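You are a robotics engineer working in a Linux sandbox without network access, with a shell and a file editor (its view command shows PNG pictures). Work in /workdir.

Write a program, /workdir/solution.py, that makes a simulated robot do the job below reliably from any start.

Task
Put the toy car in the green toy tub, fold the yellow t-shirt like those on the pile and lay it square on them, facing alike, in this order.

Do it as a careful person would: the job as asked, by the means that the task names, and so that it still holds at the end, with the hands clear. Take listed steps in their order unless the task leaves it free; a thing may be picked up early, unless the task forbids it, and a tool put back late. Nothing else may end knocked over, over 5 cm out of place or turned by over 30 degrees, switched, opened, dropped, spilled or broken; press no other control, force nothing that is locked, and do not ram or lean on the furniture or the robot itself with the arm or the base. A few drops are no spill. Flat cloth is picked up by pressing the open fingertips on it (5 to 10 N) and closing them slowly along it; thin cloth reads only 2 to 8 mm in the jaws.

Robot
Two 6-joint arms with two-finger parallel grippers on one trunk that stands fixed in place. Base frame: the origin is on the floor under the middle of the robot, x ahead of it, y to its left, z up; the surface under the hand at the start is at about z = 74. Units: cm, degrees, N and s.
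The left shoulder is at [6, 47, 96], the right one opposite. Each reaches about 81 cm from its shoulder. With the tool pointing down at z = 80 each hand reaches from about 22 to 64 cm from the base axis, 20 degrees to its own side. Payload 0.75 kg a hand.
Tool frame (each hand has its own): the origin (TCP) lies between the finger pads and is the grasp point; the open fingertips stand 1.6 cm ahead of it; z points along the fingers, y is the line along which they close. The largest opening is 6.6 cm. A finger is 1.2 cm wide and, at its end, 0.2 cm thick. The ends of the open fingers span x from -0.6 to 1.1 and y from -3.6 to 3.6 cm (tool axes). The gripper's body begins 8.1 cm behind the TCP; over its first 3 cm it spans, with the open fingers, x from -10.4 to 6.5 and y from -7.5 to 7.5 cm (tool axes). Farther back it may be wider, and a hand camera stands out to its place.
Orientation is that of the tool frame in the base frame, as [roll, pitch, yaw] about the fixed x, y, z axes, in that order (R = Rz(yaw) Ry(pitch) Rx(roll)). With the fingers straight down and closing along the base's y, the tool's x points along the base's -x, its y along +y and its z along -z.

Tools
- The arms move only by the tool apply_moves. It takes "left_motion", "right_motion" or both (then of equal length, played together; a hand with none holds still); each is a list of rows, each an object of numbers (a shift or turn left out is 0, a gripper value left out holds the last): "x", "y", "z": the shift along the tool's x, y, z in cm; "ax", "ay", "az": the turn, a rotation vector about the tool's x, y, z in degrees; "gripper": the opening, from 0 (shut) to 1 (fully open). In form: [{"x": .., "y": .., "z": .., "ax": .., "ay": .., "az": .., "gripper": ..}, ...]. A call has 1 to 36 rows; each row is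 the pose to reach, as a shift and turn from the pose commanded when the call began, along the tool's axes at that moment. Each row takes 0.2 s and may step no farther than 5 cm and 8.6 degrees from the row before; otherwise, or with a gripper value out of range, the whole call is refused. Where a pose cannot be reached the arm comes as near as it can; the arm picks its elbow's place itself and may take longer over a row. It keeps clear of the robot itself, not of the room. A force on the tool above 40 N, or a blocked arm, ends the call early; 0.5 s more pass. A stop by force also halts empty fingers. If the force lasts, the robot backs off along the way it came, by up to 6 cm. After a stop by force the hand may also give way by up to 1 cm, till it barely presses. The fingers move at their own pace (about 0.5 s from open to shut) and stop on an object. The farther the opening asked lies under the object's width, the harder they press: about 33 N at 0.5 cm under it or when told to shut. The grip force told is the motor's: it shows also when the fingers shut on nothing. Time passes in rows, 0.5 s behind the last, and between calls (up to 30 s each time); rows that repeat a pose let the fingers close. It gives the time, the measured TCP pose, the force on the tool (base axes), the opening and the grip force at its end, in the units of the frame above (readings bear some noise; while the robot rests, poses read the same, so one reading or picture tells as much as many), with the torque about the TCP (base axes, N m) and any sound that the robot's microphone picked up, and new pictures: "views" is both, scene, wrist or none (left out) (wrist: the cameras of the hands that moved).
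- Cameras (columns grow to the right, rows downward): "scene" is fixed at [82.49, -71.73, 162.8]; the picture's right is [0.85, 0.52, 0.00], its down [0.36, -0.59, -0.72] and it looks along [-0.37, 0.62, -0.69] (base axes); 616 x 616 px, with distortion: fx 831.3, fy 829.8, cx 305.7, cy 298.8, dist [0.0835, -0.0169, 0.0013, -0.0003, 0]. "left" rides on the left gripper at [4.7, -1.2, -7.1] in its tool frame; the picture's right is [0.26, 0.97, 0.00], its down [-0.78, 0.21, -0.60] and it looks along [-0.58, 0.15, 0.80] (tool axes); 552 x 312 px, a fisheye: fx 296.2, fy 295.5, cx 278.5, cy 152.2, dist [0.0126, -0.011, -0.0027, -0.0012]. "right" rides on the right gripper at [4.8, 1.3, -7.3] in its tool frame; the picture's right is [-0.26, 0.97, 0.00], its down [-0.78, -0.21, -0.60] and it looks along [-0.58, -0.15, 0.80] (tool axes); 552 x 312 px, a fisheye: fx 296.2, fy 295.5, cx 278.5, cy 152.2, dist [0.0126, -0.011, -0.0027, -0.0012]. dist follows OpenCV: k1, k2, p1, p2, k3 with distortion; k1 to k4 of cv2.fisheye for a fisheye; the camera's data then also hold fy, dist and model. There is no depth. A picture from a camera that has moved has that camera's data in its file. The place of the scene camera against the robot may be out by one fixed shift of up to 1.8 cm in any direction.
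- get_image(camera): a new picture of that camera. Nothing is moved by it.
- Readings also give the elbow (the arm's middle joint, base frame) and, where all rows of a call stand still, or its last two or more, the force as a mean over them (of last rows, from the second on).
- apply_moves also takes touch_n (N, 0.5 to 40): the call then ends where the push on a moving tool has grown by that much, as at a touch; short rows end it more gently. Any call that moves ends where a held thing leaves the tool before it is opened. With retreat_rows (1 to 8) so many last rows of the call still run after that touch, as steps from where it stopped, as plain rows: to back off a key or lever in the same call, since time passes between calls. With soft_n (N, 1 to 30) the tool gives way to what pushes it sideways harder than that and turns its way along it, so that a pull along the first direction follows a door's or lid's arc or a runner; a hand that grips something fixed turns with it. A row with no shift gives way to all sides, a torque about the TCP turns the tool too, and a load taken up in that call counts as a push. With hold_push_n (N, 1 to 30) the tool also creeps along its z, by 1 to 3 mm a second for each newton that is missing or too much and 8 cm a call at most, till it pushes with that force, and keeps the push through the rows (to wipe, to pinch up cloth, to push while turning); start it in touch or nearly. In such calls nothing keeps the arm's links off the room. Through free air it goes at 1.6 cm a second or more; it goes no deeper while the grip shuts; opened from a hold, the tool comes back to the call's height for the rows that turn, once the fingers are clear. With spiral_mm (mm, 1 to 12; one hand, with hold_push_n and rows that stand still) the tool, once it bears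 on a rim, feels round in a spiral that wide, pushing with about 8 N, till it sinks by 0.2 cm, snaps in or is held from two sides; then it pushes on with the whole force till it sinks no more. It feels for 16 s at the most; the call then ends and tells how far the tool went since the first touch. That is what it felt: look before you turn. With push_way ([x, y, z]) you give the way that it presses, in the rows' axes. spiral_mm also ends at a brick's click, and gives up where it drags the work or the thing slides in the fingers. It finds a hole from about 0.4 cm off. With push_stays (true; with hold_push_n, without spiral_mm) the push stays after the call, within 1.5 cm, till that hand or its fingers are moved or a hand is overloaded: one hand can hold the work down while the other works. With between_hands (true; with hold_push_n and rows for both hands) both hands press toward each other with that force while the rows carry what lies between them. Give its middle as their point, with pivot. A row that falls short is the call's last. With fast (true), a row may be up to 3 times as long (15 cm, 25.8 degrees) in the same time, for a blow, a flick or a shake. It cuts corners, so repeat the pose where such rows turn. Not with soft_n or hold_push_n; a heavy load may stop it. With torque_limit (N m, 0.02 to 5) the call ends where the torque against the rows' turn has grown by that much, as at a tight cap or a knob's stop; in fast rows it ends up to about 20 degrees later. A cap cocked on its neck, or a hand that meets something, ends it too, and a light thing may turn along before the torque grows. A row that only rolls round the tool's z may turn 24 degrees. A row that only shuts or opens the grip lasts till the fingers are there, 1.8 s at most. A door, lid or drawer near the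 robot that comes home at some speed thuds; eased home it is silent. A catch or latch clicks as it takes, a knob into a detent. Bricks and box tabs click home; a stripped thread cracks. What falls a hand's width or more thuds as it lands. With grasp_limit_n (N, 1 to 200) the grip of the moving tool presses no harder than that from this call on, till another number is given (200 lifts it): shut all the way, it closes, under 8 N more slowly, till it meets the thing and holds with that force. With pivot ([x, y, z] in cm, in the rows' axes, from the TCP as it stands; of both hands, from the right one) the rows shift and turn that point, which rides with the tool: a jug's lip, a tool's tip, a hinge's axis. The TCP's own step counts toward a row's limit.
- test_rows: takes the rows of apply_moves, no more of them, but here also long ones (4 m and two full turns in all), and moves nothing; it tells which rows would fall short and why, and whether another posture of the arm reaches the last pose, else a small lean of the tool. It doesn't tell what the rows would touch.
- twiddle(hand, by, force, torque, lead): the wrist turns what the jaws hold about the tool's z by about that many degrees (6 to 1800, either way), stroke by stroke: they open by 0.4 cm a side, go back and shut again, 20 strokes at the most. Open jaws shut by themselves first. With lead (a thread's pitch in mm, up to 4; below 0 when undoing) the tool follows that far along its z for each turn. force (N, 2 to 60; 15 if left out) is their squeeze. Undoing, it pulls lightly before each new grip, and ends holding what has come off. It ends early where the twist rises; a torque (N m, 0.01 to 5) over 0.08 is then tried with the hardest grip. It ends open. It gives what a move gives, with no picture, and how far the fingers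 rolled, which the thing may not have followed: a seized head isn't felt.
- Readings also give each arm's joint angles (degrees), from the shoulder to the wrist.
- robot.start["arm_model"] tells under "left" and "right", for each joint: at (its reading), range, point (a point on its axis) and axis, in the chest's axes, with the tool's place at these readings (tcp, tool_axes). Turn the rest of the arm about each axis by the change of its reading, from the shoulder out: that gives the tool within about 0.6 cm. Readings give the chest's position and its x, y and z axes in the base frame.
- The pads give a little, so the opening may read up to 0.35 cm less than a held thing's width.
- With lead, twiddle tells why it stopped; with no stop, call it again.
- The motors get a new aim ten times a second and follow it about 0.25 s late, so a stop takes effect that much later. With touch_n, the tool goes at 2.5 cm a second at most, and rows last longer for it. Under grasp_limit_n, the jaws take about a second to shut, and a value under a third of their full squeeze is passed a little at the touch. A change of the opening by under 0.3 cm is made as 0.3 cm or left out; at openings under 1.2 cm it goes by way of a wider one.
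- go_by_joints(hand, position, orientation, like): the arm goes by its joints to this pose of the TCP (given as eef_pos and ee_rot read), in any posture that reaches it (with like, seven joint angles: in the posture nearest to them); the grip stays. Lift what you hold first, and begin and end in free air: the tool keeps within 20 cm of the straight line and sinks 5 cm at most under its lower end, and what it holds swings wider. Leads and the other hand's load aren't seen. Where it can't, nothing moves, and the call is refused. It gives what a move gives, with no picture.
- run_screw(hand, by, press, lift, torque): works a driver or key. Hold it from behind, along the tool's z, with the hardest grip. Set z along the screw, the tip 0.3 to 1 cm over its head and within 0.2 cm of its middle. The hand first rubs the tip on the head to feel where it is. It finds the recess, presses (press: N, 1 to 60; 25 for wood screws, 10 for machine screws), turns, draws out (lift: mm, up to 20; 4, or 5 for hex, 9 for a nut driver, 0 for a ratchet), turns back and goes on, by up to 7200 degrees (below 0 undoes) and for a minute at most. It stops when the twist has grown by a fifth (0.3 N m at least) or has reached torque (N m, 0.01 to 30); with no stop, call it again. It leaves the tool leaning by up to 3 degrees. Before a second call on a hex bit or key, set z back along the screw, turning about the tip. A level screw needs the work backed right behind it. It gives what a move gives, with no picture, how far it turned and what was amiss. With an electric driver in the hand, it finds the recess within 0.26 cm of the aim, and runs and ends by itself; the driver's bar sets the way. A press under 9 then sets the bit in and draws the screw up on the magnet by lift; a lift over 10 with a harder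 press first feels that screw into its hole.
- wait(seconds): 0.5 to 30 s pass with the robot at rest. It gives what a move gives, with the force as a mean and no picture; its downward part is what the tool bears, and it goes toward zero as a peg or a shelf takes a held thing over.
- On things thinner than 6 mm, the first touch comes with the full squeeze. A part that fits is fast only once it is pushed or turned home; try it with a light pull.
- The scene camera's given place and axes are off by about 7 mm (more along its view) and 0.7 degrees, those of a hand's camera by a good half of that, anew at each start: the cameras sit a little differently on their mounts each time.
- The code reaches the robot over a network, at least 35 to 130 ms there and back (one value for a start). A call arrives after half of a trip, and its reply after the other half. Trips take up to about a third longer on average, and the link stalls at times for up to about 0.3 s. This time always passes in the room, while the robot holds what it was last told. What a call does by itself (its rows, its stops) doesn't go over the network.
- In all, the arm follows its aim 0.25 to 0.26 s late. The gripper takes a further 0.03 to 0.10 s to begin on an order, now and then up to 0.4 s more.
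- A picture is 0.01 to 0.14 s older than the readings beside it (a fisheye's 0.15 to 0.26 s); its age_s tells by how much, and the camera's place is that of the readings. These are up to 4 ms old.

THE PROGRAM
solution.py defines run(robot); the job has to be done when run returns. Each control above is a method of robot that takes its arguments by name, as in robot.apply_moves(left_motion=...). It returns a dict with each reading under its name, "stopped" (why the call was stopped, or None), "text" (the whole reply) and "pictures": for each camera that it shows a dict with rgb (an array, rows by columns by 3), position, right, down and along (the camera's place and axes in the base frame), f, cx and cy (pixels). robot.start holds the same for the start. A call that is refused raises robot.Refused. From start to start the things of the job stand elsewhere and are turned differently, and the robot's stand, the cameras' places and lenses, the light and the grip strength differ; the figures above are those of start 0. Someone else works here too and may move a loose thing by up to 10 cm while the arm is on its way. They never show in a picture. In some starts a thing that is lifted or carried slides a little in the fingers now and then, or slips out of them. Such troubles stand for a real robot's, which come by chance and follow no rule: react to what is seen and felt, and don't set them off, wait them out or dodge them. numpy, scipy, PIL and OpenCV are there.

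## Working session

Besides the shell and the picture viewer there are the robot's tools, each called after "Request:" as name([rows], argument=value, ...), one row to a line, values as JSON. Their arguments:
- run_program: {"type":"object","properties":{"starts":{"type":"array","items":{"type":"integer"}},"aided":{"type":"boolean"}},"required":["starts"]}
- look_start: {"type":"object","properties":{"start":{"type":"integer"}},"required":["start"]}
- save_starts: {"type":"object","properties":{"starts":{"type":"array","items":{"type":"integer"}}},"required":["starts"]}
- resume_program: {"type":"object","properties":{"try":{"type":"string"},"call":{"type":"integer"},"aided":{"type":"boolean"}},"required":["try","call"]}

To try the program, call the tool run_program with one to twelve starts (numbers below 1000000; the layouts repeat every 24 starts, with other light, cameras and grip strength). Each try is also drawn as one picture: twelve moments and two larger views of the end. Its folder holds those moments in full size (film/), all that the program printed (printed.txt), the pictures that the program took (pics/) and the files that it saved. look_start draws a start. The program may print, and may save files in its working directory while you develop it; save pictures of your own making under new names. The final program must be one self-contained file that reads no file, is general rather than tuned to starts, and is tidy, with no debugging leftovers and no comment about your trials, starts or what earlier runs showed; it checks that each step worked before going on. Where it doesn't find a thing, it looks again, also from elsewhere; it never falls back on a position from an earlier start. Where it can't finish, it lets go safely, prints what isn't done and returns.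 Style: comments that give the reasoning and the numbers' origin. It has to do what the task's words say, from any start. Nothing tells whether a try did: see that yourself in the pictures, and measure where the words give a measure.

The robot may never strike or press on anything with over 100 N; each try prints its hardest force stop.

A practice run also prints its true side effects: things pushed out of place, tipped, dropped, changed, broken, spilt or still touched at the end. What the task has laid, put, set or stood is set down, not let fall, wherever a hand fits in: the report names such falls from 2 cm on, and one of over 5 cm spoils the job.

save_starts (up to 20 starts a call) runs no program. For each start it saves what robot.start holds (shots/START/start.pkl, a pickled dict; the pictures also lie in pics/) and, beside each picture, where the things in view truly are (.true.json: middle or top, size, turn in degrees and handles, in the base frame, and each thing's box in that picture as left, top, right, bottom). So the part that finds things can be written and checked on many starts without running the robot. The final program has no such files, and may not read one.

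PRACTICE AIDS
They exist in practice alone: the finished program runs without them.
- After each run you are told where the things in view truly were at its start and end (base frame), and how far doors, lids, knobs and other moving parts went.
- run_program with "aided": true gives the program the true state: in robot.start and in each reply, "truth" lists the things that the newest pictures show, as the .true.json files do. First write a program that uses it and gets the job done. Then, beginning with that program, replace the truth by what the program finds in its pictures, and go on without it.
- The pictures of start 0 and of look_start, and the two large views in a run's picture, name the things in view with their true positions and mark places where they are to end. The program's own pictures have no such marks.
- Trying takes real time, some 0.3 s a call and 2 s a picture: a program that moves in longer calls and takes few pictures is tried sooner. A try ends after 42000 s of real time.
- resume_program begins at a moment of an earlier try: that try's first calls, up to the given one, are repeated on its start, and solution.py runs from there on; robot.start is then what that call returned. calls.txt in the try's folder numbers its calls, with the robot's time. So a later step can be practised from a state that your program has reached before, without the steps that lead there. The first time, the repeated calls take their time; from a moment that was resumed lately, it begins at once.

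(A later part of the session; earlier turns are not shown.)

```bash
cd /workdir && cat dev/src/e_shirt.py
```

```text
# ---------------------------------------------------------------- the shirt

CLOTH = TABLE + 0.25        # top of the flat shirt
PLY = 0.08                  # what one ply adds to the opening of the shut jaws
# The flat shirt's outline as measured on it: `a` from the middle of the hem, `b` across.
SHIRT = mirrored([(0, 0), (0, 16.62), (26.4, 16.6), (24.9, 20.5), (34.3, 26.4), (39.85, 16.7),
                  (44.3, 6.3), (45.1, 5.45), (43.8, 2.9), (43.55, 0)])
SLEEVES = {-1: SHIRT[2:6], 1: SHIRT[14:18]}     # by side: -1 is right, 1 is left
COLLAR = SHIRT[6:14]
# The outline of a shirt of the pile, about its middle, with the collar at the far end.
FOLDED = mirrored([(-10.85, 0), (-10.65, 5.5), (-10.1, 7.7), (-9, 8.3), (0, 8.8), (8, 8.95), (9.15, 8.2),
                   (10, 6), (10.85, 5), (10.15, 3), (9.85, 0)])
STATIONS = np.arange(2.0, 41.0, 4.0)            # where along the shirt its side edges are measured


def side_profile(edge, frame, side, stations):
    """How far out the cloth reaches on that side at each station; nan where it isn't seen."""
    points, normals = frame.local(edge[0]), edge[1] @ frame.axes.T
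    points = points[(side * normals[:, 1] > 0.4) & (np.abs(points[:, 1]) < 32)]
    groups = [side * points[np.abs(points[:, 0] - a) < 2, 1] for a in stations]
    return np.array([np.percentile(group, 75) if len(group) > 3 else np.nan for group in groups])


def end_of(edge, frame, way, across=(0, 7)):
    """Where the cloth ends toward `way` (1 far, -1 near) in a band of |b|; nan if it isn't seen."""
    points, normals = frame.local(edge[0]), edge[1] @ frame.axes.T
    band = (np.abs(points[:, 1]) >= across[0]) & (np.abs(points[:, 1]) <= across[1])
    ends = points[(way * normals[:, 0] > 0.5) & band & (np.abs(points[:, 0] - 22) < 45), 0]
    return float(np.median(ends)) if len(ends) > 5 else np.nan


def centred(edge, frame, stations):
    """The frame moved onto the line midway between the two side edges."""
    for _ in range(2):
        middle = (side_profile(edge, frame, 1, stations) - side_profile(edge, frame, -1, stations)) / 2
        seen = np.isfinite(middle)
        if seen.sum() >= 3:
            slope, offset = theilslopes(middle[seen], stations[seen])[:2]
            frame = frame.moved(0, offset, np.degrees(np.arctan(slope)))
    return frame


def enclosing(points, yaw):
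    """The smallest rectangle about the points that lies within 40 degrees of `yaw`: the frame
    at its middle, its length and its width."""
    def box(frame):
        low, high = np.percentile(frame.local(points), [0.5, 99.5], axis=0)     # without strays
        return frame.moved(*(low + high) / 2), *(high - low)

    return min((box(Frame([0, 0], yaw + turn)) for turn in np.arange(-40, 40, 0.5)), key=lambda b: b[1] * b[2])


class ShirtJob:
    """Folds the shirt and lays it on the pile."""

    PINCH = 4.5     # opening for a pinch: narrower ones often take only the upper of the two plies
    MARGIN = 0.8    # the outer fingertip stands this far inside the edge; both have to be on cloth
    REACH = 69.0    # how far from the shoulder the leaning hand can pinch on the table

    def __init__(self, arm, scene, shirt, views):
        self.arm, self.scene, self.shirt, self.views = arm, scene, shirt, views
        self.outline = SHIRT        # the part of the outline that still lies as it is known
        self.pile = self.right_fold = None

    def fold(self):
        self.find_pile()
        self.fold_side(-1)
        self.draw_near()
        self.fold_side(1)
        self.fold_hem()

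    def lay(self):
        self.find_pile()
        self.target = self.pile.moved(0, 0, np.clip(P['bias'] * self.pile.yaw, -5, 3))
        self.put_on_pile()
        self.square_up()

    # -- looking

    def find_pile(self):
        """The pile's frame: at its middle, `a` toward the collar."""
        views = [self.scene.picture(), self.arm.picture()]
        frame, view = PILE.locate(self.arm, views + self.views, 44)
        edge = seen_edge([view], "blue", PILE.height)
        # The collar's end is hollow: its tips stand 0.8 beyond the back of the neck.
        hollow = [end_of(edge, frame, way, (3.5, 6)) - end_of(edge, frame, way, (0, 2.5)) for way in (1, -1)]
        self.pile, share = register(FOLDED, edge, frame.moved(0, 0, 0 if sum(hollow) > 0 else 180), 3.0)
        self.arm.obstacles[PILE] = self.pile
        log('PILE', self.pile.origin, self.pile.yaw, share, np.array(hollow)); dev_truth('folded blue t-shirt')  #DEV
        dev_top('pile', view, self.pile, (-17, 17, -17, 17), PILE.height, .1, MARKS)  #DEV

    def look_at(self, a, b, distance=50.0):
        return self.arm.look(self.shirt.at(a, b), self.shirt.yaw, distance, 12)

    def track(self, *views):
        """Follow the shirt's sliding. Returns its seen edge."""
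        edge = seen_edge(views, "yellow", CLOTH + 0.1)
        fit = register(self.outline, edge, self.shirt)
        if fit[1] < 0.4:            # someone may have moved it, by up to 10 cm
            fit = max([fit] + [register(self.outline, edge, self.shirt.moved(*7 * heading(way)[:2]))
                               for way in range(0, 360, 45)], key=lambda fit: fit[1])
        self.shirt = fit[0]
        log('TRACK', self.shirt.origin, self.shirt.yaw, fit[1]); dev_truth('yellow t-shirt', self.shirt)  #DEV
        return edge

    # -- handling cloth

    def set_on(self, point, yaw, opening, force, roll=0.0):
        """Press the open fingertips on the cloth, the jaws closing across the azimuth `yaw`."""
        arm = self.arm
        tip, axes = arm.level_stance(point + 0.4 * UP, yaw, roll)
        arm.travel(arm.raised((tip, axes), tip[2] + 4), opening=opening)
        arm.move((tip + 0.3 * UP, axes), step=2, rest=1)
        aim = tip + 0.3 * UP + arm.shortfall(tip) * [1, 1, 0]
        # The push builds up with a time constant of about a second, and not while the jaws shut.
        arm.move((aim, axes), rest=9, **arm.pushing(force))

    def holds(self):
        """Empty jaws read 0, and each ply of cloth in them 0.08."""
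        return self.arm.opening() > PLY

    def pinch(self, point, yaw, opening, force=6, roll=0.0):
        """Pinch up a ridge of both plies. Returns where the fingertips stood, or None."""
        arm = self.arm
        self.set_on(point, yaw, opening, force, roll)
        if not arm.stay(6, opening=0, grasp_limit_n=30, **arm.pushing(force)):
            arm.stay(4)             # the rising ridge can be taken for a lost grip, which ends the call
        return self.lift(4)

    def scoop(self, edge, depth, plies, tilt=55):
        """Slide the lower finger `depth` under the left edge that the frame `edge` lies on, and
        shut the jaws. Unlike a pinch, this hardly shifts the layers. Returns as `pinch`."""
        arm, gap = self.arm, 1.2
        # Rolled by 55 degrees, the jaws' middle is 2.0 beside and 2.9 over the lower fingertip.
        self.set_on(edge.at(0, gap - 3.5 * np.cos(np.radians(tilt)), TABLE + 3.5 * np.sin(np.radians(tilt))), edge.yaw, JAWS, 3, -tilt)
        tip, axes = np.append(arm.goal()[0][:2], arm.pose()[0][2] + P['s0']), arm.goal()[1]
        lower = -np.sign(axes[2, 1]) * axes[:, 1]
        arm.move((tip, axes), step=0.4, rest=1)
        tip = tip - (gap + depth) * edge.left
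        for _ in range(7):          # a fingertip that bears on the table sticks: ease it off until it slides
            arm.move((tip, axes), step=0.7)
            log('LOW', edge.local(arm.pose()[0] + 3.5 * lower))  #DEV
            if edge.local(arm.pose()[0] + 3.5 * lower)[1] < 1.0 - depth:
                break
            tip = tip + 0.3 * UP
        # The hand follows the upper finger part of its way, lest the lower one plough the cloth up.
        for opening in np.linspace(JAWS, 0, 7)[1:]:
            arm.move((tip + P['still'] * (JAWS - opening) / 2 * lower + P['s1'] * UP, axes), opening=opening, grasp_limit_n=30)
        arm.stay(3, opening=0, grasp_limit_n=30)
        return self.lift(plies)

    def lift(self, plies):
        """Lift the shut jaws a little, and let go again if they hold fewer than `plies`."""
        arm = self.arm
        tip, axes = arm.pose()[0], arm.goal()[1]
        arm.move((np.append(arm.goal()[0][:2], tip[2] + 1.5), axes), step=1)
        for _ in range(2):          # jaws that dragged on the table stop short: shut them anew
            if arm.squeeze() < 10 + 5 * (plies < 7):
                arm.stay(1, opening=0.55)
                arm.stay(2, opening=0)
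        log('PINCH', arm.opening(), arm.squeeze())  #DEV
        if arm.opening() > (plies - 0.7) * PLY:
            return tip
        self.let_go(4.0)
        return None

    def lead(self, poses, step=2.0, turn=7.0):
        """Lead the held cloth through the poses. Returns whether it is still held."""
        for _ in range(3):
            if self.arm.move(*poses, step=step, turn=turn) or not self.holds():
                break
            here = self.arm.pose()[0]
            nearest = int(np.argmin([np.linalg.norm(tip - here) for tip, _ in poses]))
            poses = poses[min(nearest + 1, len(poses) - 1):]
        return self.holds()

    def let_go(self, opening=3.0):
        """Open, and draw the fingers off along their length."""
        arm = self.arm
        arm.stay(3, opening=opening)
        tip, axes = arm.goal()
        way = [arm.tilted(tip - back * axes[:, 2] + up * UP, axes, 58.5)[1] for back, up in ((4, 0), (4, 4))]
        arm.move(*[pose for pose in way if pose], step=2)

    def slide(self, wanted, touch, turn, force=4):
        """Press the open fingertips on the point `touch` (a, b, height) of the shirt and slide
        it along the table into the frame `wanted`. The jaws close across its azimuth plus `turn`."""
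        arm, frame = self.arm, self.shirt
        self.set_on(frame.at(*touch), frame.yaw + turn, JAWS, force)
        grip = frame.local(arm.pose()[0])
        slack = arm.goal()[0] - frame.at(*grip)
        shift, swing = wanted.origin - frame.origin, wrap(wanted.yaw - frame.yaw)
        frames = [Frame(frame.origin + shift * t, frame.yaw + swing * t) for t in np.linspace(0, 1, 5)[1:]]
        way = [arm.level_stance(place.at(*grip) + slack, place.yaw + turn) for place in frames]
        arm.move(*way, step=1.2, turn=3, rest=1, **arm.pushing(force))
        tip, axes = arm.goal()
        log('short', arm.shortfall(wanted.at(*grip)))  #DEV
        arm.move((tip + arm.shortfall(wanted.at(*grip)) * [1, 1, 0], axes), step=0.6, rest=1, **arm.pushing(force))
        arm.move(arm.raised((arm.pose()[0], axes), TABLE + 7), step=1.5)
        self.shirt = wanted

    def turn_over(self, start, end, height, yaws, roll):
        """The poses of an arch from `start` to `end`, along which the hand yaws and rolls."""
        return [self.arm.stance(start + (end - start) * t + UP * height * min(1, 1.15 * np.sin(np.pi * t)),
                                yaws[0] + (yaws[1] - yaws[0]) * t, roll * min(1, 1.3 * t))
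                for t in np.linspace(0, 1, 13)[2:]]

    # -- folding

    def fold_side(self, side):
        """Turn the hem's corner over, then lead the sleeve across, which takes the side along.
        Each look shows which of the two still lies out."""
        corner_tries = sleeve_tries = 0
        for _ in range(9):
            views = [self.look_at(19, 4 if side < 0 else 0)]
            profile = side_profile(self.track(*views), self.shirt, side, STATIONS)
            if sleeve_tries and np.isnan(profile[6:]).sum() > 1:        # a finger hides the sleeve
                views.append(self.look_at(32, side * 15, 38))
                profile = side_profile(self.track(*views), self.shirt, side, STATIONS)
            hem, sleeve = np.nanmax([0, *profile[:2]]), np.nanmax([0, *profile[6:]])
            log('PROFILE', side, profile.round(1).tolist()); dev_top('side%d' % side, views[0], self.shirt)  #DEV
            self.outline = SHIRT[6:] if side < 0 else np.vstack([self.right_fold, COLLAR])
            # Folded parts end at 9, and flaps narrower than 4 cm unroll. A wider pinch misses less.
            if hem > 12.5 or not corner_tries:
                edge = hem if 12.5 < hem < 15.5 else SHIRT[-2, 1]
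                self.turn_corner(side, edge, min(JAWS, P['cw', side] + 0.7 * corner_tries))
                corner_tries += 1
            elif not 0 < sleeve < 15 or not sleeve_tries:
                self.turn_sleeve(side, views[0], min(JAWS, P['sw', side] + 0.7 * sleeve_tries))
                sleeve_tries += 1
            else:
                break
        else:
            raise Unfinished("the shirt's %s side could not be folded" % ("left" if side > 0 else "right"))
        if side < 0:
            seen = np.isfinite(profile)
            self.right_fold = np.vstack([(0, 0), (0, 1 - profile[seen][0]), np.c_[STATIONS, -profile][seen]])
            self.outline = np.vstack([self.right_fold, SHIRT[6:]])

    def turn_corner(self, side, edge, opening):
        """Turn the corner of the hem, which reaches out to `edge`, onto the back."""
        shirt, a = self.shirt, P['ca', side]
        start = self.pinch(shirt.at(a, side * (edge - self.MARGIN - opening / 2)), shirt.yaw, opening)
        if start is not None:
            end = shirt.at(a, side * (P['cb', side] + opening - 4.5), TABLE + 3)
            self.lead(self.turn_over(start, end, 3, (shirt.yaw, shirt.yaw), side * 60), step=1.5)
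            self.let_go()

    def turn_sleeve(self, side, overview, opening):
        edge = self.track(overview, self.look_at(32, side * 15, 38))
        sleeve, share = register(SLEEVES[side], edge, self.shirt)
        log('SLEEVE', self.shirt.local(sleeve.at(30, side * 23)), sleeve.yaw - self.shirt.yaw, share)  #DEV
        low, high = np.abs(SHIRT[3:5])
        for along in np.arange(0.8, 0.35, -0.05):       # nearer the armpit if the arm is too short
            cuff = Frame(low + along * (high - low), azimuth(high - low))
            grasp, inner = cuff.at(0, -self.MARGIN - opening / 2), cuff.at(0, -self.MARGIN - opening)
            point = sleeve.at(grasp[0], side * grasp[1])
            if np.linalg.norm((point - self.arm.shoulder)[:2]) < self.REACH + 1:
                break
        log('ALONG', along, np.linalg.norm((point - self.arm.shoulder)[:2]))  #DEV
        start = self.pinch(point, sleeve.yaw + side * cuff.yaw, opening)
        if start is not None:
            end = self.shirt.at(inner[0] - 0.3, side * (2 * P['bf', side] - inner[1]), TABLE + 3.6)
            yaws = self.shirt.yaw + side * cuff.yaw * np.array([1, -1])
            self.lead(self.turn_over(start, end, 0.23 * np.linalg.norm(end - start), yaws, side * 60))
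            self.let_go()

    def draw_near(self):
        """Slide the shirt to the right until its left cuff is in reach, or the pile is near.
        The hand draws at the folded edge, level with the shirt's middle: pushed cloth buckles."""
        for _ in range(2):
            cuff = (self.shirt.at(32, 22) - self.arm.shoulder)[:2]
            needed = cuff[1] - np.sqrt(max(self.REACH ** 2 - cuff[0] ** 2, 0))
            corners = self.shirt.local([self.pile.at(a, b) for a, b in FOLDED])
            room = -corners[:, 1].max() - PILE.width / 2 - 3.5
            log('DRAG needed', needed, 'room', room)  #DEV
            way = min(needed, room)
            if way < 2.5:
                return
            self.slide(Frame(self.shirt.origin - [0, way], self.shirt.yaw), (21.2, -6.5, CLOTH), 90)
            self.track(self.look_at(19, 4))

    def measure_strip(self):
        """Put the shirt's frame on the axis of the folded strip. Returns how far off its neck is."""
        view = self.look_at(17, 0)
        edge = seen_edge([view], "yellow", CLOTH + 0.2)
        strip = centred(edge, self.shirt, STATIONS)
        hem, neck = end_of(edge, strip, -1, (0, 4)), end_of(edge, strip, 1, (0, 3))
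        if np.isnan(hem + neck):
            raise Unfinished("the ends of the folded strip were not seen")
        self.shirt = strip.moved(hem, 0)
        log('STRIP', self.shirt.origin, strip.yaw, 'neck', neck - hem, 'width', (side_profile(edge, self.shirt, 1, STATIONS) + side_profile(edge, self.shirt, -1, STATIONS)).round(1).tolist()); dev_top('strip', view, self.shirt); dev_truth('yellow t-shirt', self.shirt)  #DEV
        return neck - hem

    def fold_hem(self):
        """Lead the hem up to the collar."""
        arm, bite = self.arm, P['ha']
        for _ in range(6):
            neck, strip = self.measure_strip(), self.shirt
            if neck < 30:
                self.shirt = strip.moved(neck / 2, 0)
                return
            crowded = STAND[0] + 10.1 - strip.at(bite, 0)[0]        # room for the gripper's body
            if crowded > 0:
                self.slide(strip.moved(crowded + 1, 0), (30, 0, TABLE + 1), 0)
                continue
            start = self.pinch(strip.at(bite, 0), strip.yaw + 90, JAWS, 7, -5)
            if start is not None:
                a, goal = strip.local(start)[0], neck - P['hd'] - bite
                span, high = goal + P['ho'] - a, P['hh']
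                way = []
                for t in np.linspace(0, 1, 17)[1:]:
                    height = 0.3 + (P['hz'] - 0.3) * t + min(high * min(1, P['hs'] * np.sin(np.pi * t)), P['hu'] * t * span)
                    way.append(arm.stance(strip.at(a + span * t, 0, TABLE + height), strip.yaw + 90, P['hr'] * min(1, 5 * t), most=90))
                if P['ho']:
                    way.append(arm.stance(strip.at(goal, 0, TABLE + 3), strip.yaw + 90, P['hr'], most=90))
                self.lead(way, step=1.5)
                self.let_go()
                log('SLID', strip.local(TRUTH['yellow t-shirt']['neck'])[0] - neck if TRUTH else 0)  #DEV
            bite += 1.0
        raise Unfinished("the hem could not be folded up")

    def measure_packet(self, height, name='packet'):
        """Find the folded shirt: its frame then lies at its middle. Returns its length and width."""
        view = self.arm.look(self.shirt.at(0, 0, height), self.shirt.yaw, 44, 5)
        self.shirt, length, width = enclosing(seen_edge([view], "yellow", height)[0], self.shirt.yaw)
        log('PACKET', self.shirt.origin, self.shirt.yaw, 'size', length, width); dev_truth('yellow t-shirt', self.shirt)  #DEV
        dev_top(name, view, self.shirt, (-18, 18, -18, 18), height, .1)  #DEV
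        return length, width

    def line_up(self):
        """Slide the packet until it lies beside the pile, like the left page of an open book."""
        for tries_left in (3, 2, 1, 0):
            length, width = self.measure_packet(TABLE + 1, 'packet' if tries_left == 3 else 'lined')
            wanted, packet = self.target.moved(length / 2 - P['a0'], P['D']), self.shirt
            turn = wrap(wanted.yaw - packet.yaw)
            log('LINE', wanted.local(packet.origin), -turn)  #DEV
            if not tries_left or (np.all(np.abs(wanted.local(packet.origin)) < [0.8, 2.0]) and abs(turn) < 3):
                return length, width
            self.slide(wanted, (-4.5, 0, TABLE + 1.2), 0)

    def put_on_pile(self):
        for depth in P['gd'] + np.array([0, 1, 1.5, 2]):        # the deeper the grip, the more it creases
            length, width = self.line_up()
            edge = self.shirt.moved(P['ga'] - length / 2, width / 2)
            start = self.scoop(edge, depth, 7 if depth < 3 else 4)
            if start is not None and self.page_turn(start, width / 2 + edge.local(start)[1]):
                return
        raise Unfinished("the folded shirt could not be taken up")

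    def page_turn(self, start, offset):
        """Turn the packet, held `offset` left of its middle, over onto the pile, like a page.
        Returns whether it got there."""
        arm, pile = self.arm, self.target
        a, b = pile.local(start)
        # A lean that the reach asked for is kept, or the packet would be twisted in its plane.
        # Over 20 degrees of it would lead the wrist through its stretched posture.
        lean = min(20.0, np.degrees(np.arcsin(arm.goal()[1][:, 2] @ pile.ahead)))
        far = -offset - P['over']
        marks = [(b, 4.5, -40), (b - 4, 8.5, 10), (b - 12, 10 + P['up'] / 2, 55), (6, 11.5 + P['up'], 55), (-1, 11 + P['up'], 55),
                 (far, 8.5 + P['up'] / 3, 55), (far + P['back'], 7.5, 55)]
        way = []
        for k, (b, height, roll) in enumerate(marks):
            tip = pile.at(a + (P['ga'] - P['a0'] - a) * min(1, k / 3), b, TABLE + height)
            # Fingers that can't roll so far out press the cloth down on the pile, so they stay higher.
            lost = abs(roll - np.degrees(np.arcsin(arm.stance(tip, pile.yaw, roll, lean, 8)[1][2, 1])))
            way.append(arm.stance(tip + 1.3 * lost / 55 * UP, pile.yaw, roll, lean, 8))
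        log('ROLLS', [round(np.degrees(np.arcsin(w[1][2, 1]))) for w in way], 'lean', lean, 'offset', offset)  #DEV
        log('TWIST', round(pile.yaw), [round(np.degrees(np.arctan2(w[1][:, 2] @ pile.ahead, -w[1][:, 0] @ pile.ahead))) for w in [arm.goal()] + way], 'yaw', [round(np.degrees(np.arcsin(w[1][:, 1] @ pile.ahead))) for w in [arm.goal()] + way], 'roll', [round(np.degrees(np.arcsin(w[1][2, 1]))) for w in way[3:]])  #DEV
        for k0, k1 in P.get('watch', ()): dev_turn(pile); self.lead(way[k0:k1], step=1.5); way = way[-1:] if k1 == 99 else way  #DEV
        arrived = self.lead(way, step=1.5) or pile.local(arm.pose()[0])[1] < 0
        log('END off', pile.local(arm.pose()[0]), arm.pose()[0][2] - TABLE, arm.opening())  #DEV
        # The lower finger stays where it is as the jaws open, lest it drag the lower half out.
        tip, axes = arm.goal()
        tip = tip + 1.6 * np.sign(axes[2, 1]) * axes[:, 1]
        arm.move((tip, axes), opening=4.0, step=1.2, rest=2)
        arm.move(*[arm.raised((tip - out * pile.left, axes), tip[2] + up) for out, up in ((3, 0.5), (4, 6))], step=1.5)
        return arrived

    def square_up(self):
        """Stroke the upper half sideways until its collar end lies over the pile's, and check the result."""
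        pile, top = self.pile, TABLE + 5.2
        for strokes_left in (2, 1, 0):
            self.shirt = pile
            length, width = self.measure_packet(top, 'laid')
            corners = pile.local([self.shirt.at(a * length / 2, b * width / 2) for a in (-1, 1) for b in (-1, 1)])
            view = self.arm.picture()
            edge = seen_edge([view], "yellow", top)
            left, right = (np.nanmean(side_profile(edge, pile, side, np.array([3.0, 6.5]))) for side in (1, -1))
            log('RESULT', pile.local(self.shirt.origin), wrap(self.shirt.yaw - pile.yaw), 'size', length, width, 'corners', (np.abs(corners) - [11, 9]).round(1).tolist(), 'LR', left, right); dev_truth('folded blue t-shirt')  #DEV
            dev_top('end', view, pile, (-18, 18, -18, 18), TABLE + 5.2, .1, MARKS)  #DEV
            dev_side('side', self.arm.look(pile.at(0, 0, TABLE + 5), pile.yaw - 70, 30, 66), pile.at(0, 0, TABLE + 4), 16)  #DEV
            log('SIDES', *[side_profile(edge, pile, side, np.arange(-8., 9, 4)).round(1).tolist() for side in (1, -1)], 'ends', end_of(edge, pile, -1), end_of(edge, pile, 1, (0, 3)))  #DEV
            if strokes_left < 2:
                break
            self.stroke(-1, P['sl'])

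    def stroke(self, side, length):
        """Draw the open fingertips lightly toward that side of the pile, 1.4 over its top."""
        def pose(b, height):
            return self.arm.level_stance(self.pile.at(P['sa'], side * b, TABLE + height), self.pile.yaw + 90)

        self.arm.travel(pose(P['sb'], 10), opening=JAWS)
        self.arm.move(pose(P['sb'], 7.5), step=1.5, rest=1)
        sag = np.clip(TABLE + 7.5 - self.arm.pose()[0][2], -0.3, 1.5)
        self.arm.move(pose(P['sb'], P['sz'] + sag), step=1.0, rest=1)
        log('STROKE', side, length, sag, self.arm.pose()[0][2] - TABLE)  #DEV
        self.arm.move(pose(P['sb'] + length, P['sz'] + sag), step=0.8)
        log('STROKE', self.pile.local(self.arm.pose()[0]), self.arm.pose()[0][2] - TABLE)  #DEV
        self.arm.move(pose(P['sb'] + length, 11), step=1.5)
```

```bash
cd /workdir && cat dev/src/d_car.py dev/src/f_run.py dev/src/z_dev.py; cat dev/x/h4.py; cat dev/build.py; cat dev/xr.py
```

```text
# ---------------------------------------------------------------- the things

class Kind:
    """A thing that is found by its colour: the height at which its silhouette is widest, and
    the silhouette's size from above."""

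    def __init__(self, name, colour, height, length, width):
        self.name, self.colour, self.height, self.length, self.width = name, colour, height, length, width

    def spot(self, views, arm, slack):
        """The frame of the patch in the arm's range whose size is right within `slack`, or None."""
        best = slack, None
        for frame, length, width, area in whole_table(views, self.colour, self.height, 0.2).patches(1.2):
            misfit = abs(length - self.length) + abs(width - self.width)
            if (misfit < best[0] and area > 0.4 * length * width
                    and np.linalg.norm(frame.origin - arm.shoulder[:2]) < 85):
                best = misfit, frame
        return best[1]

    def locate(self, arm, views, distance):
        """Find the thing roughly in the views or by searching, then measure it from above."""
        size = self.length + self.width
        guess = self.spot(views, arm, 0.55 * size)      # a slanted or partial view distorts it
        for target in ([guess.origin] if guess else []) + search_places(arm):
            for _ in range(3):
                outward = azimuth(np.append(target, 0) - arm.shoulder)
                view = arm.look(np.append(target, self.height), outward, distance)
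                frame = self.spot([view], arm, 0.7 * size)
                if frame is None:
                    break
                centred, target = np.linalg.norm(frame.origin - target) < 3, frame.origin
                if centred and self.spot([view], arm, 0.22 * size):
                    return frame, view
        raise Unfinished("the %s was not found" % self.name)


def search_places(arm):
    """Spots that together show all of the table that the arm reaches."""
    side = np.sign(arm.shoulder[1])
    return [np.array([x, side * y]) for y in (15, 35, 55, 75, -5) for x in (35, 55)]


# Sizes as measured on the things. Of the car only the red body counts, without the wheels.
CAR = Kind("toy car", "red", TABLE + 2.7, 8.8, 2.9)
TUB = Kind("green tub", "green", TABLE + 4.3, 15.0, 10.0)
PILE = Kind("pile of shirts", "blue", TABLE + 3.7, 22.9, 18.9)


# ---------------------------------------------------------------- the car

class CarJob:
    """Puts the car in the tub."""

    HOLD = 1.3      # fingertips over the car's foot: the pads then lie on its sides, between the wheels
    FLOOR = 0.4     # thickness of the tub's floor

    def __init__(self, arm, scene):
        self.arm, self.scene = arm, scene

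    def run(self):
        """Look, and act on what is seen, until the car is seen in the tub. Returns the tub's frame."""
        for _ in range(7):
            before = self.scene.picture()
            tub, view = TUB.locate(self.arm, [before], 30)
            dev_top('tub', view, tub, (-12, 12, -12, 12), TUB.height, .1); log('TUB', tub.origin, tub.yaw); dev_truth('green toy tub')  #DEV
            if self.holds_car(tub, view):
                return tub
            car, seen = CAR.locate(self.arm, [view, before], 22)
            dev_top('car', seen, car, (-12, 12, -12, 12), CAR.height, .1); log('CAR', car.origin, car.yaw); dev_truth('toy car')  #DEV
            pick, place = self.plan(car, tub)
            if self.pick_up(car, pick):
                self.deliver(pick, place, before)
        raise Unfinished("the car could not be put in the tub")

    def holds_car(self, tub, view):
        """Whether the car lies in the tub: to lie on its floor, it can be off its middle by
        3 cm along it and 2.5 cm across."""
        car = CAR.spot([view], self.arm, 5.0)
        return car is not None and bool(np.all(np.abs(tub.local(car.origin)) < [3.2, 2.8]))

    def plan(self, car, tub):
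        """Poses for taking the car and for setting it down along the tub.

        A lean along the car, kept in both, adds reach and leaves the car level. Any other tilt
        tips the car in the jaws, so it counts five times as much.
        """
        def best(tip, yaws, lean):
            options = [(self.arm.tilted(tip, tool(yaw, lean), 58.5), cost) for yaw, cost in yaws]
            return min(((5 * tilt + cost, pose) for (tilt, pose), cost in options), key=lambda o: o[0])

        car_yaws = [(car.yaw + flip, 0) for flip in (0, 180)]
        tub_yaws = [(tub.yaw + flip + skew, abs(skew)) for flip in (0, 180) for skew in (0, -12, 12)]
        plans = []
        for lean in range(-32, 33, 8):
            pick = best(car.at(0, 0, TABLE + self.HOLD), car_yaws, lean)
            place = best(tub.at(0, 0, TABLE + self.HOLD + self.FLOOR), tub_yaws, lean)
            plans.append((pick[0] + place[0] + abs(lean), pick[1], place[1]))
        cost, pick, place = min(plans, key=lambda plan: plan[0])
        log('PLAN cost', cost)  #DEV
        if cost > 200:
            raise Unfinished("the car or the tub is out of the left hand's reach")
        return pick, place

    def hover(self, pose, height):
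        """Stop over the pose; returns the pose, corrected for what the hand is off sideways."""
        above = self.arm.raised(pose, pose[0][2] + height)
        self.arm.travel(above)
        return pose[0] + self.arm.shortfall(above[0]) * [0.7, 0.7, 0], pose[1]

    def descend(self, pose):
        """Go down gently. Returns whether the hand got there, or as near as a car allows that
        has slid in the jaws; on the tub's rim it would stop 4 cm short."""
        for _ in range(8):          # friction can feign a touch, but not an upward force over 6 N
            free = self.arm.move(pose, step=0.5, touch_n=12)
            left = self.arm.pose()[0][2] - pose[0][2]
            if free or left < 0.5 or self.arm.reply["left_force"][2] > 6:
                break
        if free and left > 0.3:     # friction holds the hand back on its way down
            self.arm.move((self.arm.goal()[0] - min(left, 1.5) * UP, pose[1]), step=0.3)
        return left < 2.5

    def withdraw(self):
        self.arm.move(self.arm.raised(self.arm.goal(), TABLE + 11), step=2.5)

    def pick_up(self, car, pose):
        """Returns whether the car hangs in the jaws."""
        pose = self.hover(pose, 6.0)
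        # Someone may have moved the car meanwhile: it has to show between the fingers.
        votes = Plan([self.arm.picture()], "red", CAR.height, car, (3.5, 1.0), 0.2).votes
        log('car share', float((votes > 0).mean()), float((votes < 0).mean()))  #DEV
        if (votes < 0).sum() > 0.6 * (votes > 0).sum():
            return False
        if self.descend(pose):
            self.arm.stay(4, opening=0, grasp_limit_n=30)
        self.withdraw()
        return self.arm.grip == 0 and self.arm.opening() > 1.5

    def deliver(self, pick, place, before):
        """Set the car down in the tub, or where it stood if the tub is no longer there."""
        pose = self.hover(place, 7.0)
        if self.arm.opening() < 1.5:        # it has slipped out; the next look finds it
            return
        was = cv2.dilate(before.masks["green"] | before.hidden, np.ones((9, 9)))
        now = self.scene.picture().masks["green"]
        log('tub share outside', float((now & ~was & 1).sum() / max(1, now.sum())))  #DEV
        if (now > was).sum() > 0.05 * now.sum() or not self.descend(pose):
            self.withdraw()
            self.descend(self.hover(pick, 7.0))
        self.arm.stay(3, opening=self.arm.opening() + 1.4)      # no wider: the tub's walls are near
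        self.withdraw()



# ---------------------------------------------------------------- the job

def calibration_views(left, right, shirt):
    """Views of the shirt from many sides: a joint's offset shows only if they differ in its angle."""
    stops = {right: ((20, 0, 0, 48, 15), (28, 10, 35, 36, 30), (12, -10, 80, 36, 5), (30, -16, -35, 32, 5)),
             left: ((14, 10, -75, 38, 25), (28, 18, -25, 34, 10))}
    views = []
    for arm, other in ((right, None), (left, right)):
        if other:
            other.park()
        views += [arm.look(shirt.at(a, b), shirt.yaw + turn, distance, slant)
                  for a, b, turn, distance, slant in stops[arm]]
    return views


def survey(robot, left, right, scene):
    """Find the flat shirt, and use its known outline to calibrate both arms and the cameras.

    Returns the shirt's frame and the views.
    """
    views = [owner.view(robot.start) for owner in (scene, left, right)]
    for place in search_places(right):
        plan = whole_table(views, "yellow", CLOTH, 1.0)
        if (plan.votes > 0).sum() > 400:        # a quarter of the flat shirt
            shirt = plan.best_match(SHIRT)
            views += calibration_views(left, right, shirt)
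            shirt, misfits = calibrate(views, SHIRT, shirt, CLOTH)
            log('CALIB', np.round(misfits, 1), right.fault.round(1), shirt.origin, shirt.yaw); dev_truth('yellow t-shirt', shirt)  #DEV
            if np.median(misfits) < 2:          # a true fit leaves about half a pixel
                return shirt, views
            left.fault, right.fault, scene.fault = (0 * owner.fault for owner in (left, right, scene))
        left.park()
        views = [scene.picture(), right.look(np.append(place, CLOTH), 0, 50)]
    raise Unfinished("the flat shirt was not found")


def run(robot):
    dev_start(robot)  #DEV
    left, right, scene = Arm(robot, "left"), Arm(robot, "right"), SceneCamera(robot)
    CAMS.append(scene); ARMS.append(left); RIGHT.append(right)  #DEV
    left_to_do = "putting the car in the tub, folding the shirt and laying it on the pile"
    try:
        shirt, views = survey(robot, left, right, scene)
        right.obstacles[TUB] = CarJob(left, scene).run()
        left_to_do = "folding the shirt and laying it on the pile"
        left.park()
        job = ShirtJob(right, scene, shirt, views)
        job.fold()
        left_to_do = "laying the folded shirt square on the pile"
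        job.lay()
    except (Unfinished, robot.Refused) as trouble:
        print("Not done: %s (%s)" % (left_to_do, trouble))
        log('NOT DONE', trouble)  #DEV
    for arm in (right, left):
        try:
            arm.park()
        except (Unfinished, robot.Refused) as trouble:
            print("The %s hand could not be moved clear (%s)" % (arm.side, trouble))

# ---------------------------------------------------------------- dev only
import pickle, sys
_F = open('log.txt', 'w'); TRUTH = {}; LOG = []; NOW = [0.]
def log(*a): print(*[np.round(x, 2) if isinstance(x, (float, np.floating, np.ndarray)) else x for x in a], file=_F, flush=True)
def take(r):
    for t in r.get('truth') or []: TRUTH[t['name']] = t
def dev_call(arm, pose, options):
    r = arm.reply; h = arm.side; take(r); NOW[0] = r['time']; LOG.append(0)
    f = sys._getframe(1); names = []
    while f and len(names) < 2:
        if f.f_code.co_name not in ('send', 'move', '<genexpr>', 'stay', 'travel'): names.append(f.f_code.co_name)
        f = f.f_back
    log(len(LOG), '<'.join(names), h[0], r['time'], np.round(pose[0], 1), 'err', np.round(arm.reading()[0] - pose[0], 1), 'F', r[h + '_force'], 'op', r[h + '_opening'], r[h + '_grasp_force'],
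        (r['stopped'] or '')[:80], 'REACH' if 'out of reach' in r['text'] else '')
def dev_picture(arm, r): take(r); LOG.append(0)
def dev_top(name, view, frame, box=(-6, 50, -28, 28), z=74.5, res=.16, marks=()):
    A, B = np.meshgrid(np.arange(box[1], box[0], -res), np.arange(box[3], box[2], -res), indexing='ij')
    P = np.dstack([frame.origin + np.dstack([A, B]) @ frame.axes, np.full(A.shape, z)])
    im = np.ascontiguousarray(cv2.remap(view.rgb, view.pixels(P), None, cv2.INTER_CUBIC)[..., ::-1])
    for a, b in marks: cv2.circle(im, (int((box[3] - b) / res), int((box[1] - a) / res)), 1, (255, 0, 255), -1)
    cv2.imwrite('top_%03d_%s.png' % (len(LOG), name), im)
def dev_truth(name, frame=None):
    t = TRUTH.get(name)
    if t: log('  TRUTH', name, {k: v for k, v in t.items() if k not in ('name', 'box', 'foot_top_z')})
    if t and frame is not None and 'neck' in t: log('  TRUTH local', 'neck', frame.local(t['neck']), 'own', frame.local(t.get('own_corners', t['corners'])).round(1).tolist())
def dev_side(name, v, point, radius):
    pos, ax = v.camera(); f = unit(point - pos); rt = unit(np.cross(f, UP)); dn = np.cross(f, rt); u, w = np.meshgrid(*[np.linspace(-radius, radius, 300)] * 2)
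    cv2.imwrite('top_%03d_%s.png' % (len(LOG), name), cv2.remap(v.rgb, v.pixels(point + u[..., None] * rt + w[..., None] * dn), None, cv2.INTER_CUBIC)[..., ::-1])
CAMS = []
def dev_snap(name, point, radius):
    for c in CAMS: dev_side(name, c.picture(), point, radius)
MARKS = np.vstack([np.linspace(p, q, 4) for p, q in zip(FOLDED, FOLDED[1:])])
P = {}
def dev_start(robot):
    take(robot.start); g = np.random.default_rng(int(robot.start['pictures']['scene']['rgb'].sum()) % 100003 + SEED)
    U = lambda a, b: round(float(g.uniform(a, b)), 2); C = lambda *v: v[int(g.integers(len(v)))]
    Q = dev_params(U, C); P.update(Q); log('PARAMS', Q)
SEED = 0
ARMS = []
def dev_watch(strip):
    left = ARMS[0]; where = strip.at(18, 30, 89); f = unit(strip.at(24, 0, 79) - where); sight = unit(-left.lens); off = np.degrees(np.arctan2(-sight[0], sight[2]))
    left.travel(left.tilted(where, tool(azimuth(f), np.degrees(np.arccos(-f[2])) - off))[1], opening=JAWS)
def dev_hem(strip):
    dev_side('hem', ARMS[0].picture(), strip.at(strip.local(RIGHT[0].pose()[0])[0] - 2, 0, 80), 13)
RIGHT = []
def dev_turn(pile):
    arm = RIGHT[0]; t, ax = arm.pose(); g = arm.goal()[1]
    log('AT', pile.local(t), t[2] - TABLE, 'a-axis in tool', ax.T @ pile.ahead, 'asked', g.T @ pile.ahead)
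    v = ARMS[0].picture(); dev_top('obs', v, pile.moved(0, 10), (-24, 24, -24, 24), TABLE + 2, .16, MARKS - [0, 10]); dev_side('side', v, pile.at(0, 10, 78), 22)
def dev_params(U, C):
    Q = dict(ha=2.2, hd=8.4, D=24, ga=11.6, a0=11.3, bias=.22, up=C(0, 2.5), sa=1, sb=C(3, 5), sl=C(2.5, 3.5), sz=C(5.6, 6.2), show=('up', 'sb', 'sl', 'sz'), gd=1.5, still=.7, over=1.5, back=2.2, tol=1.0, hh=13, ho=1.5, hz=5, hs=1.3, hu=1.0, hr=70, s0=-.3, s1=0.1)
    for s in (-1, 1): Q.update({('ca', s): 6 if s > 0 else 5, ('cb', s): 4.7, ('cw', s): 4.5, ('sw', s): 3.5, ('bf', s): 9.35 - .4 * (s > 0)})
    return Q

def run(robot):
    restore(robot); arm = right; neck, strip = job.measure_strip(), job.shirt; bite = P['ha']
    crowded = P.get('x0', 26) - strip.origin[0]
    if crowded > 0:
        job.slide(strip.moved(crowded + .5, 0), (30, 0, TABLE + 1), 0); neck, strip = job.measure_strip(), job.shirt
    if P.get('ht'): start = job.scoop(Frame(strip.origin, strip.yaw + 90), bite, 3, P['ht'])
    else: start = job.pinch(strip.at(bite, 0), strip.yaw + 90, P.get('hw', JAWS), 7, -5)
    if start is None: return
    a, goal = strip.local(start)[0], neck - P['hd'] - bite; log('AT', a)
    span, high, way = goal + P['ho'] - a, P['hh'], []; r0 = -P.get('ht', 0)
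    for t in np.linspace(0, 1, 17)[1:]:
        height = 0.3 + (P['hz'] - 0.3) * t + min(high * min(1, P['hs'] * np.sin(np.pi * t)), P['hu'] * t * span)
        way.append(arm.stance(strip.at(a + span * t, 0, TABLE + max(height, 2.5 * bool(r0))), strip.yaw + 90, r0 + (P['hr'] - r0) * min(1, P.get('hq', 5) * t), most=90))
    way.append(arm.stance(strip.at(goal, 0, TABLE + 3), strip.yaw + 90, P['hr'], most=90))
    log('ROLLS', [round(np.degrees(np.arcsin(-w[1][:, 2] @ strip.ahead))) for w in way])
    if P.get('see'):
        dev_watch(strip); dev_hem(strip)
        for k0, k1 in ((0, 3), (3, 6), (6, 9), (9, 12), (12, 14), (14, 17)): job.lead(way[k0:k1], step=1.5); dev_hem(strip)
    else: job.lead(way, step=P.get('hv', 1.5))
    if P.get('sweep'):
        z = P.get('szz', 3); so = P.get('so', 3.0)
        arm.move(arm.stance(strip.at(goal + so / 2 - .3, 0, TABLE + z), strip.yaw + 90, P['hr'], most=90), opening=so, step=.6, rest=1)
        arm.move(*[arm.stance(strip.at(goal + d, 0, TABLE + h), strip.yaw + 90, P['hr'], most=90) for d, h in ((P['sweep'], z), (P['sweep'] + 1, 8))], step=1.2)
    else: job.let_go()
    if P.get('see'): dev_hem(strip); left.park()
    job.shirt = strip.moved(30, 0); job.measure_packet(TABLE + 1)
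import glob,sys,re
final='final' in sys.argv
fs=sorted(glob.glob('/workdir/dev/src/*.py')); out=''
for f in fs:
    if final and f.endswith('z_dev.py'): continue
    out+=open(f).read()
if final: out=''.join(l for l in out.splitlines(True) if not l.rstrip().endswith('#DEV')); out=out.rstrip()+'\n'
open('/workdir/solution.py' if 'tmp' not in sys.argv else '/tmp/sol.py','w').write(out)
"""xr.py run start call exp V : builds an experiment for resume_program, state taken from that try's log"""
import sys,glob,pickle,base64,re,os
run,start,call,exp,V=sys.argv[1:6]; call=int(call)
first=pickle.load(open(f'/workdir/shots/{int(start)%24}/start.pkl','rb'))
first={k:v for k,v in first.items() if k!='pictures'}|{'pictures':{c:{'position':list(map(float,p['position']))} for c,p in first['pictures'].items()}}
log=open(f'/workdir/runs/{run}_start{start}/log.txt').read()
fault=[float(x) for x in re.search(r'CALIB \[[^\]]*\] \[([^\]]*)\]',log).group(1).split()]
st=dict(first=first,fault=dict(right=fault,left=[0]*15),size=None)
for l in log.split('\n'):
    m=re.match(r'(\d+) \w+<',l)
    if m and int(m[1])>call: break
    n=[float(x) for x in re.findall(r'-?\d+\.?\d*',l)]
    if l.startswith('PILE'): st['pile']=n[:3]
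    if l.startswith(('TRACK','STRIP','PACKET')): st['shirt']=n[:3]
    if l.startswith('PACKET'): st['size']=n[3:5]
print(st['pile'],st['shirt'],st['size'])
src=''.join(open(f).read() for f in sorted(glob.glob('/workdir/dev/src/*.py')))+'\nV = '+V+'\nSIZE = %r\nSTATE = %r\n'%(st['size'],base64.b64encode(pickle.dumps(st,2)))+open('/workdir/dev/x/base.py').read()+open('/workdir/dev/x/'+exp+'.py').read()
compile(src,'s','exec'); open('/workdir/solution.py','w').write(src)
os.system(f'python3 /workdir/dev/dry.py {int(start)%24}')
```

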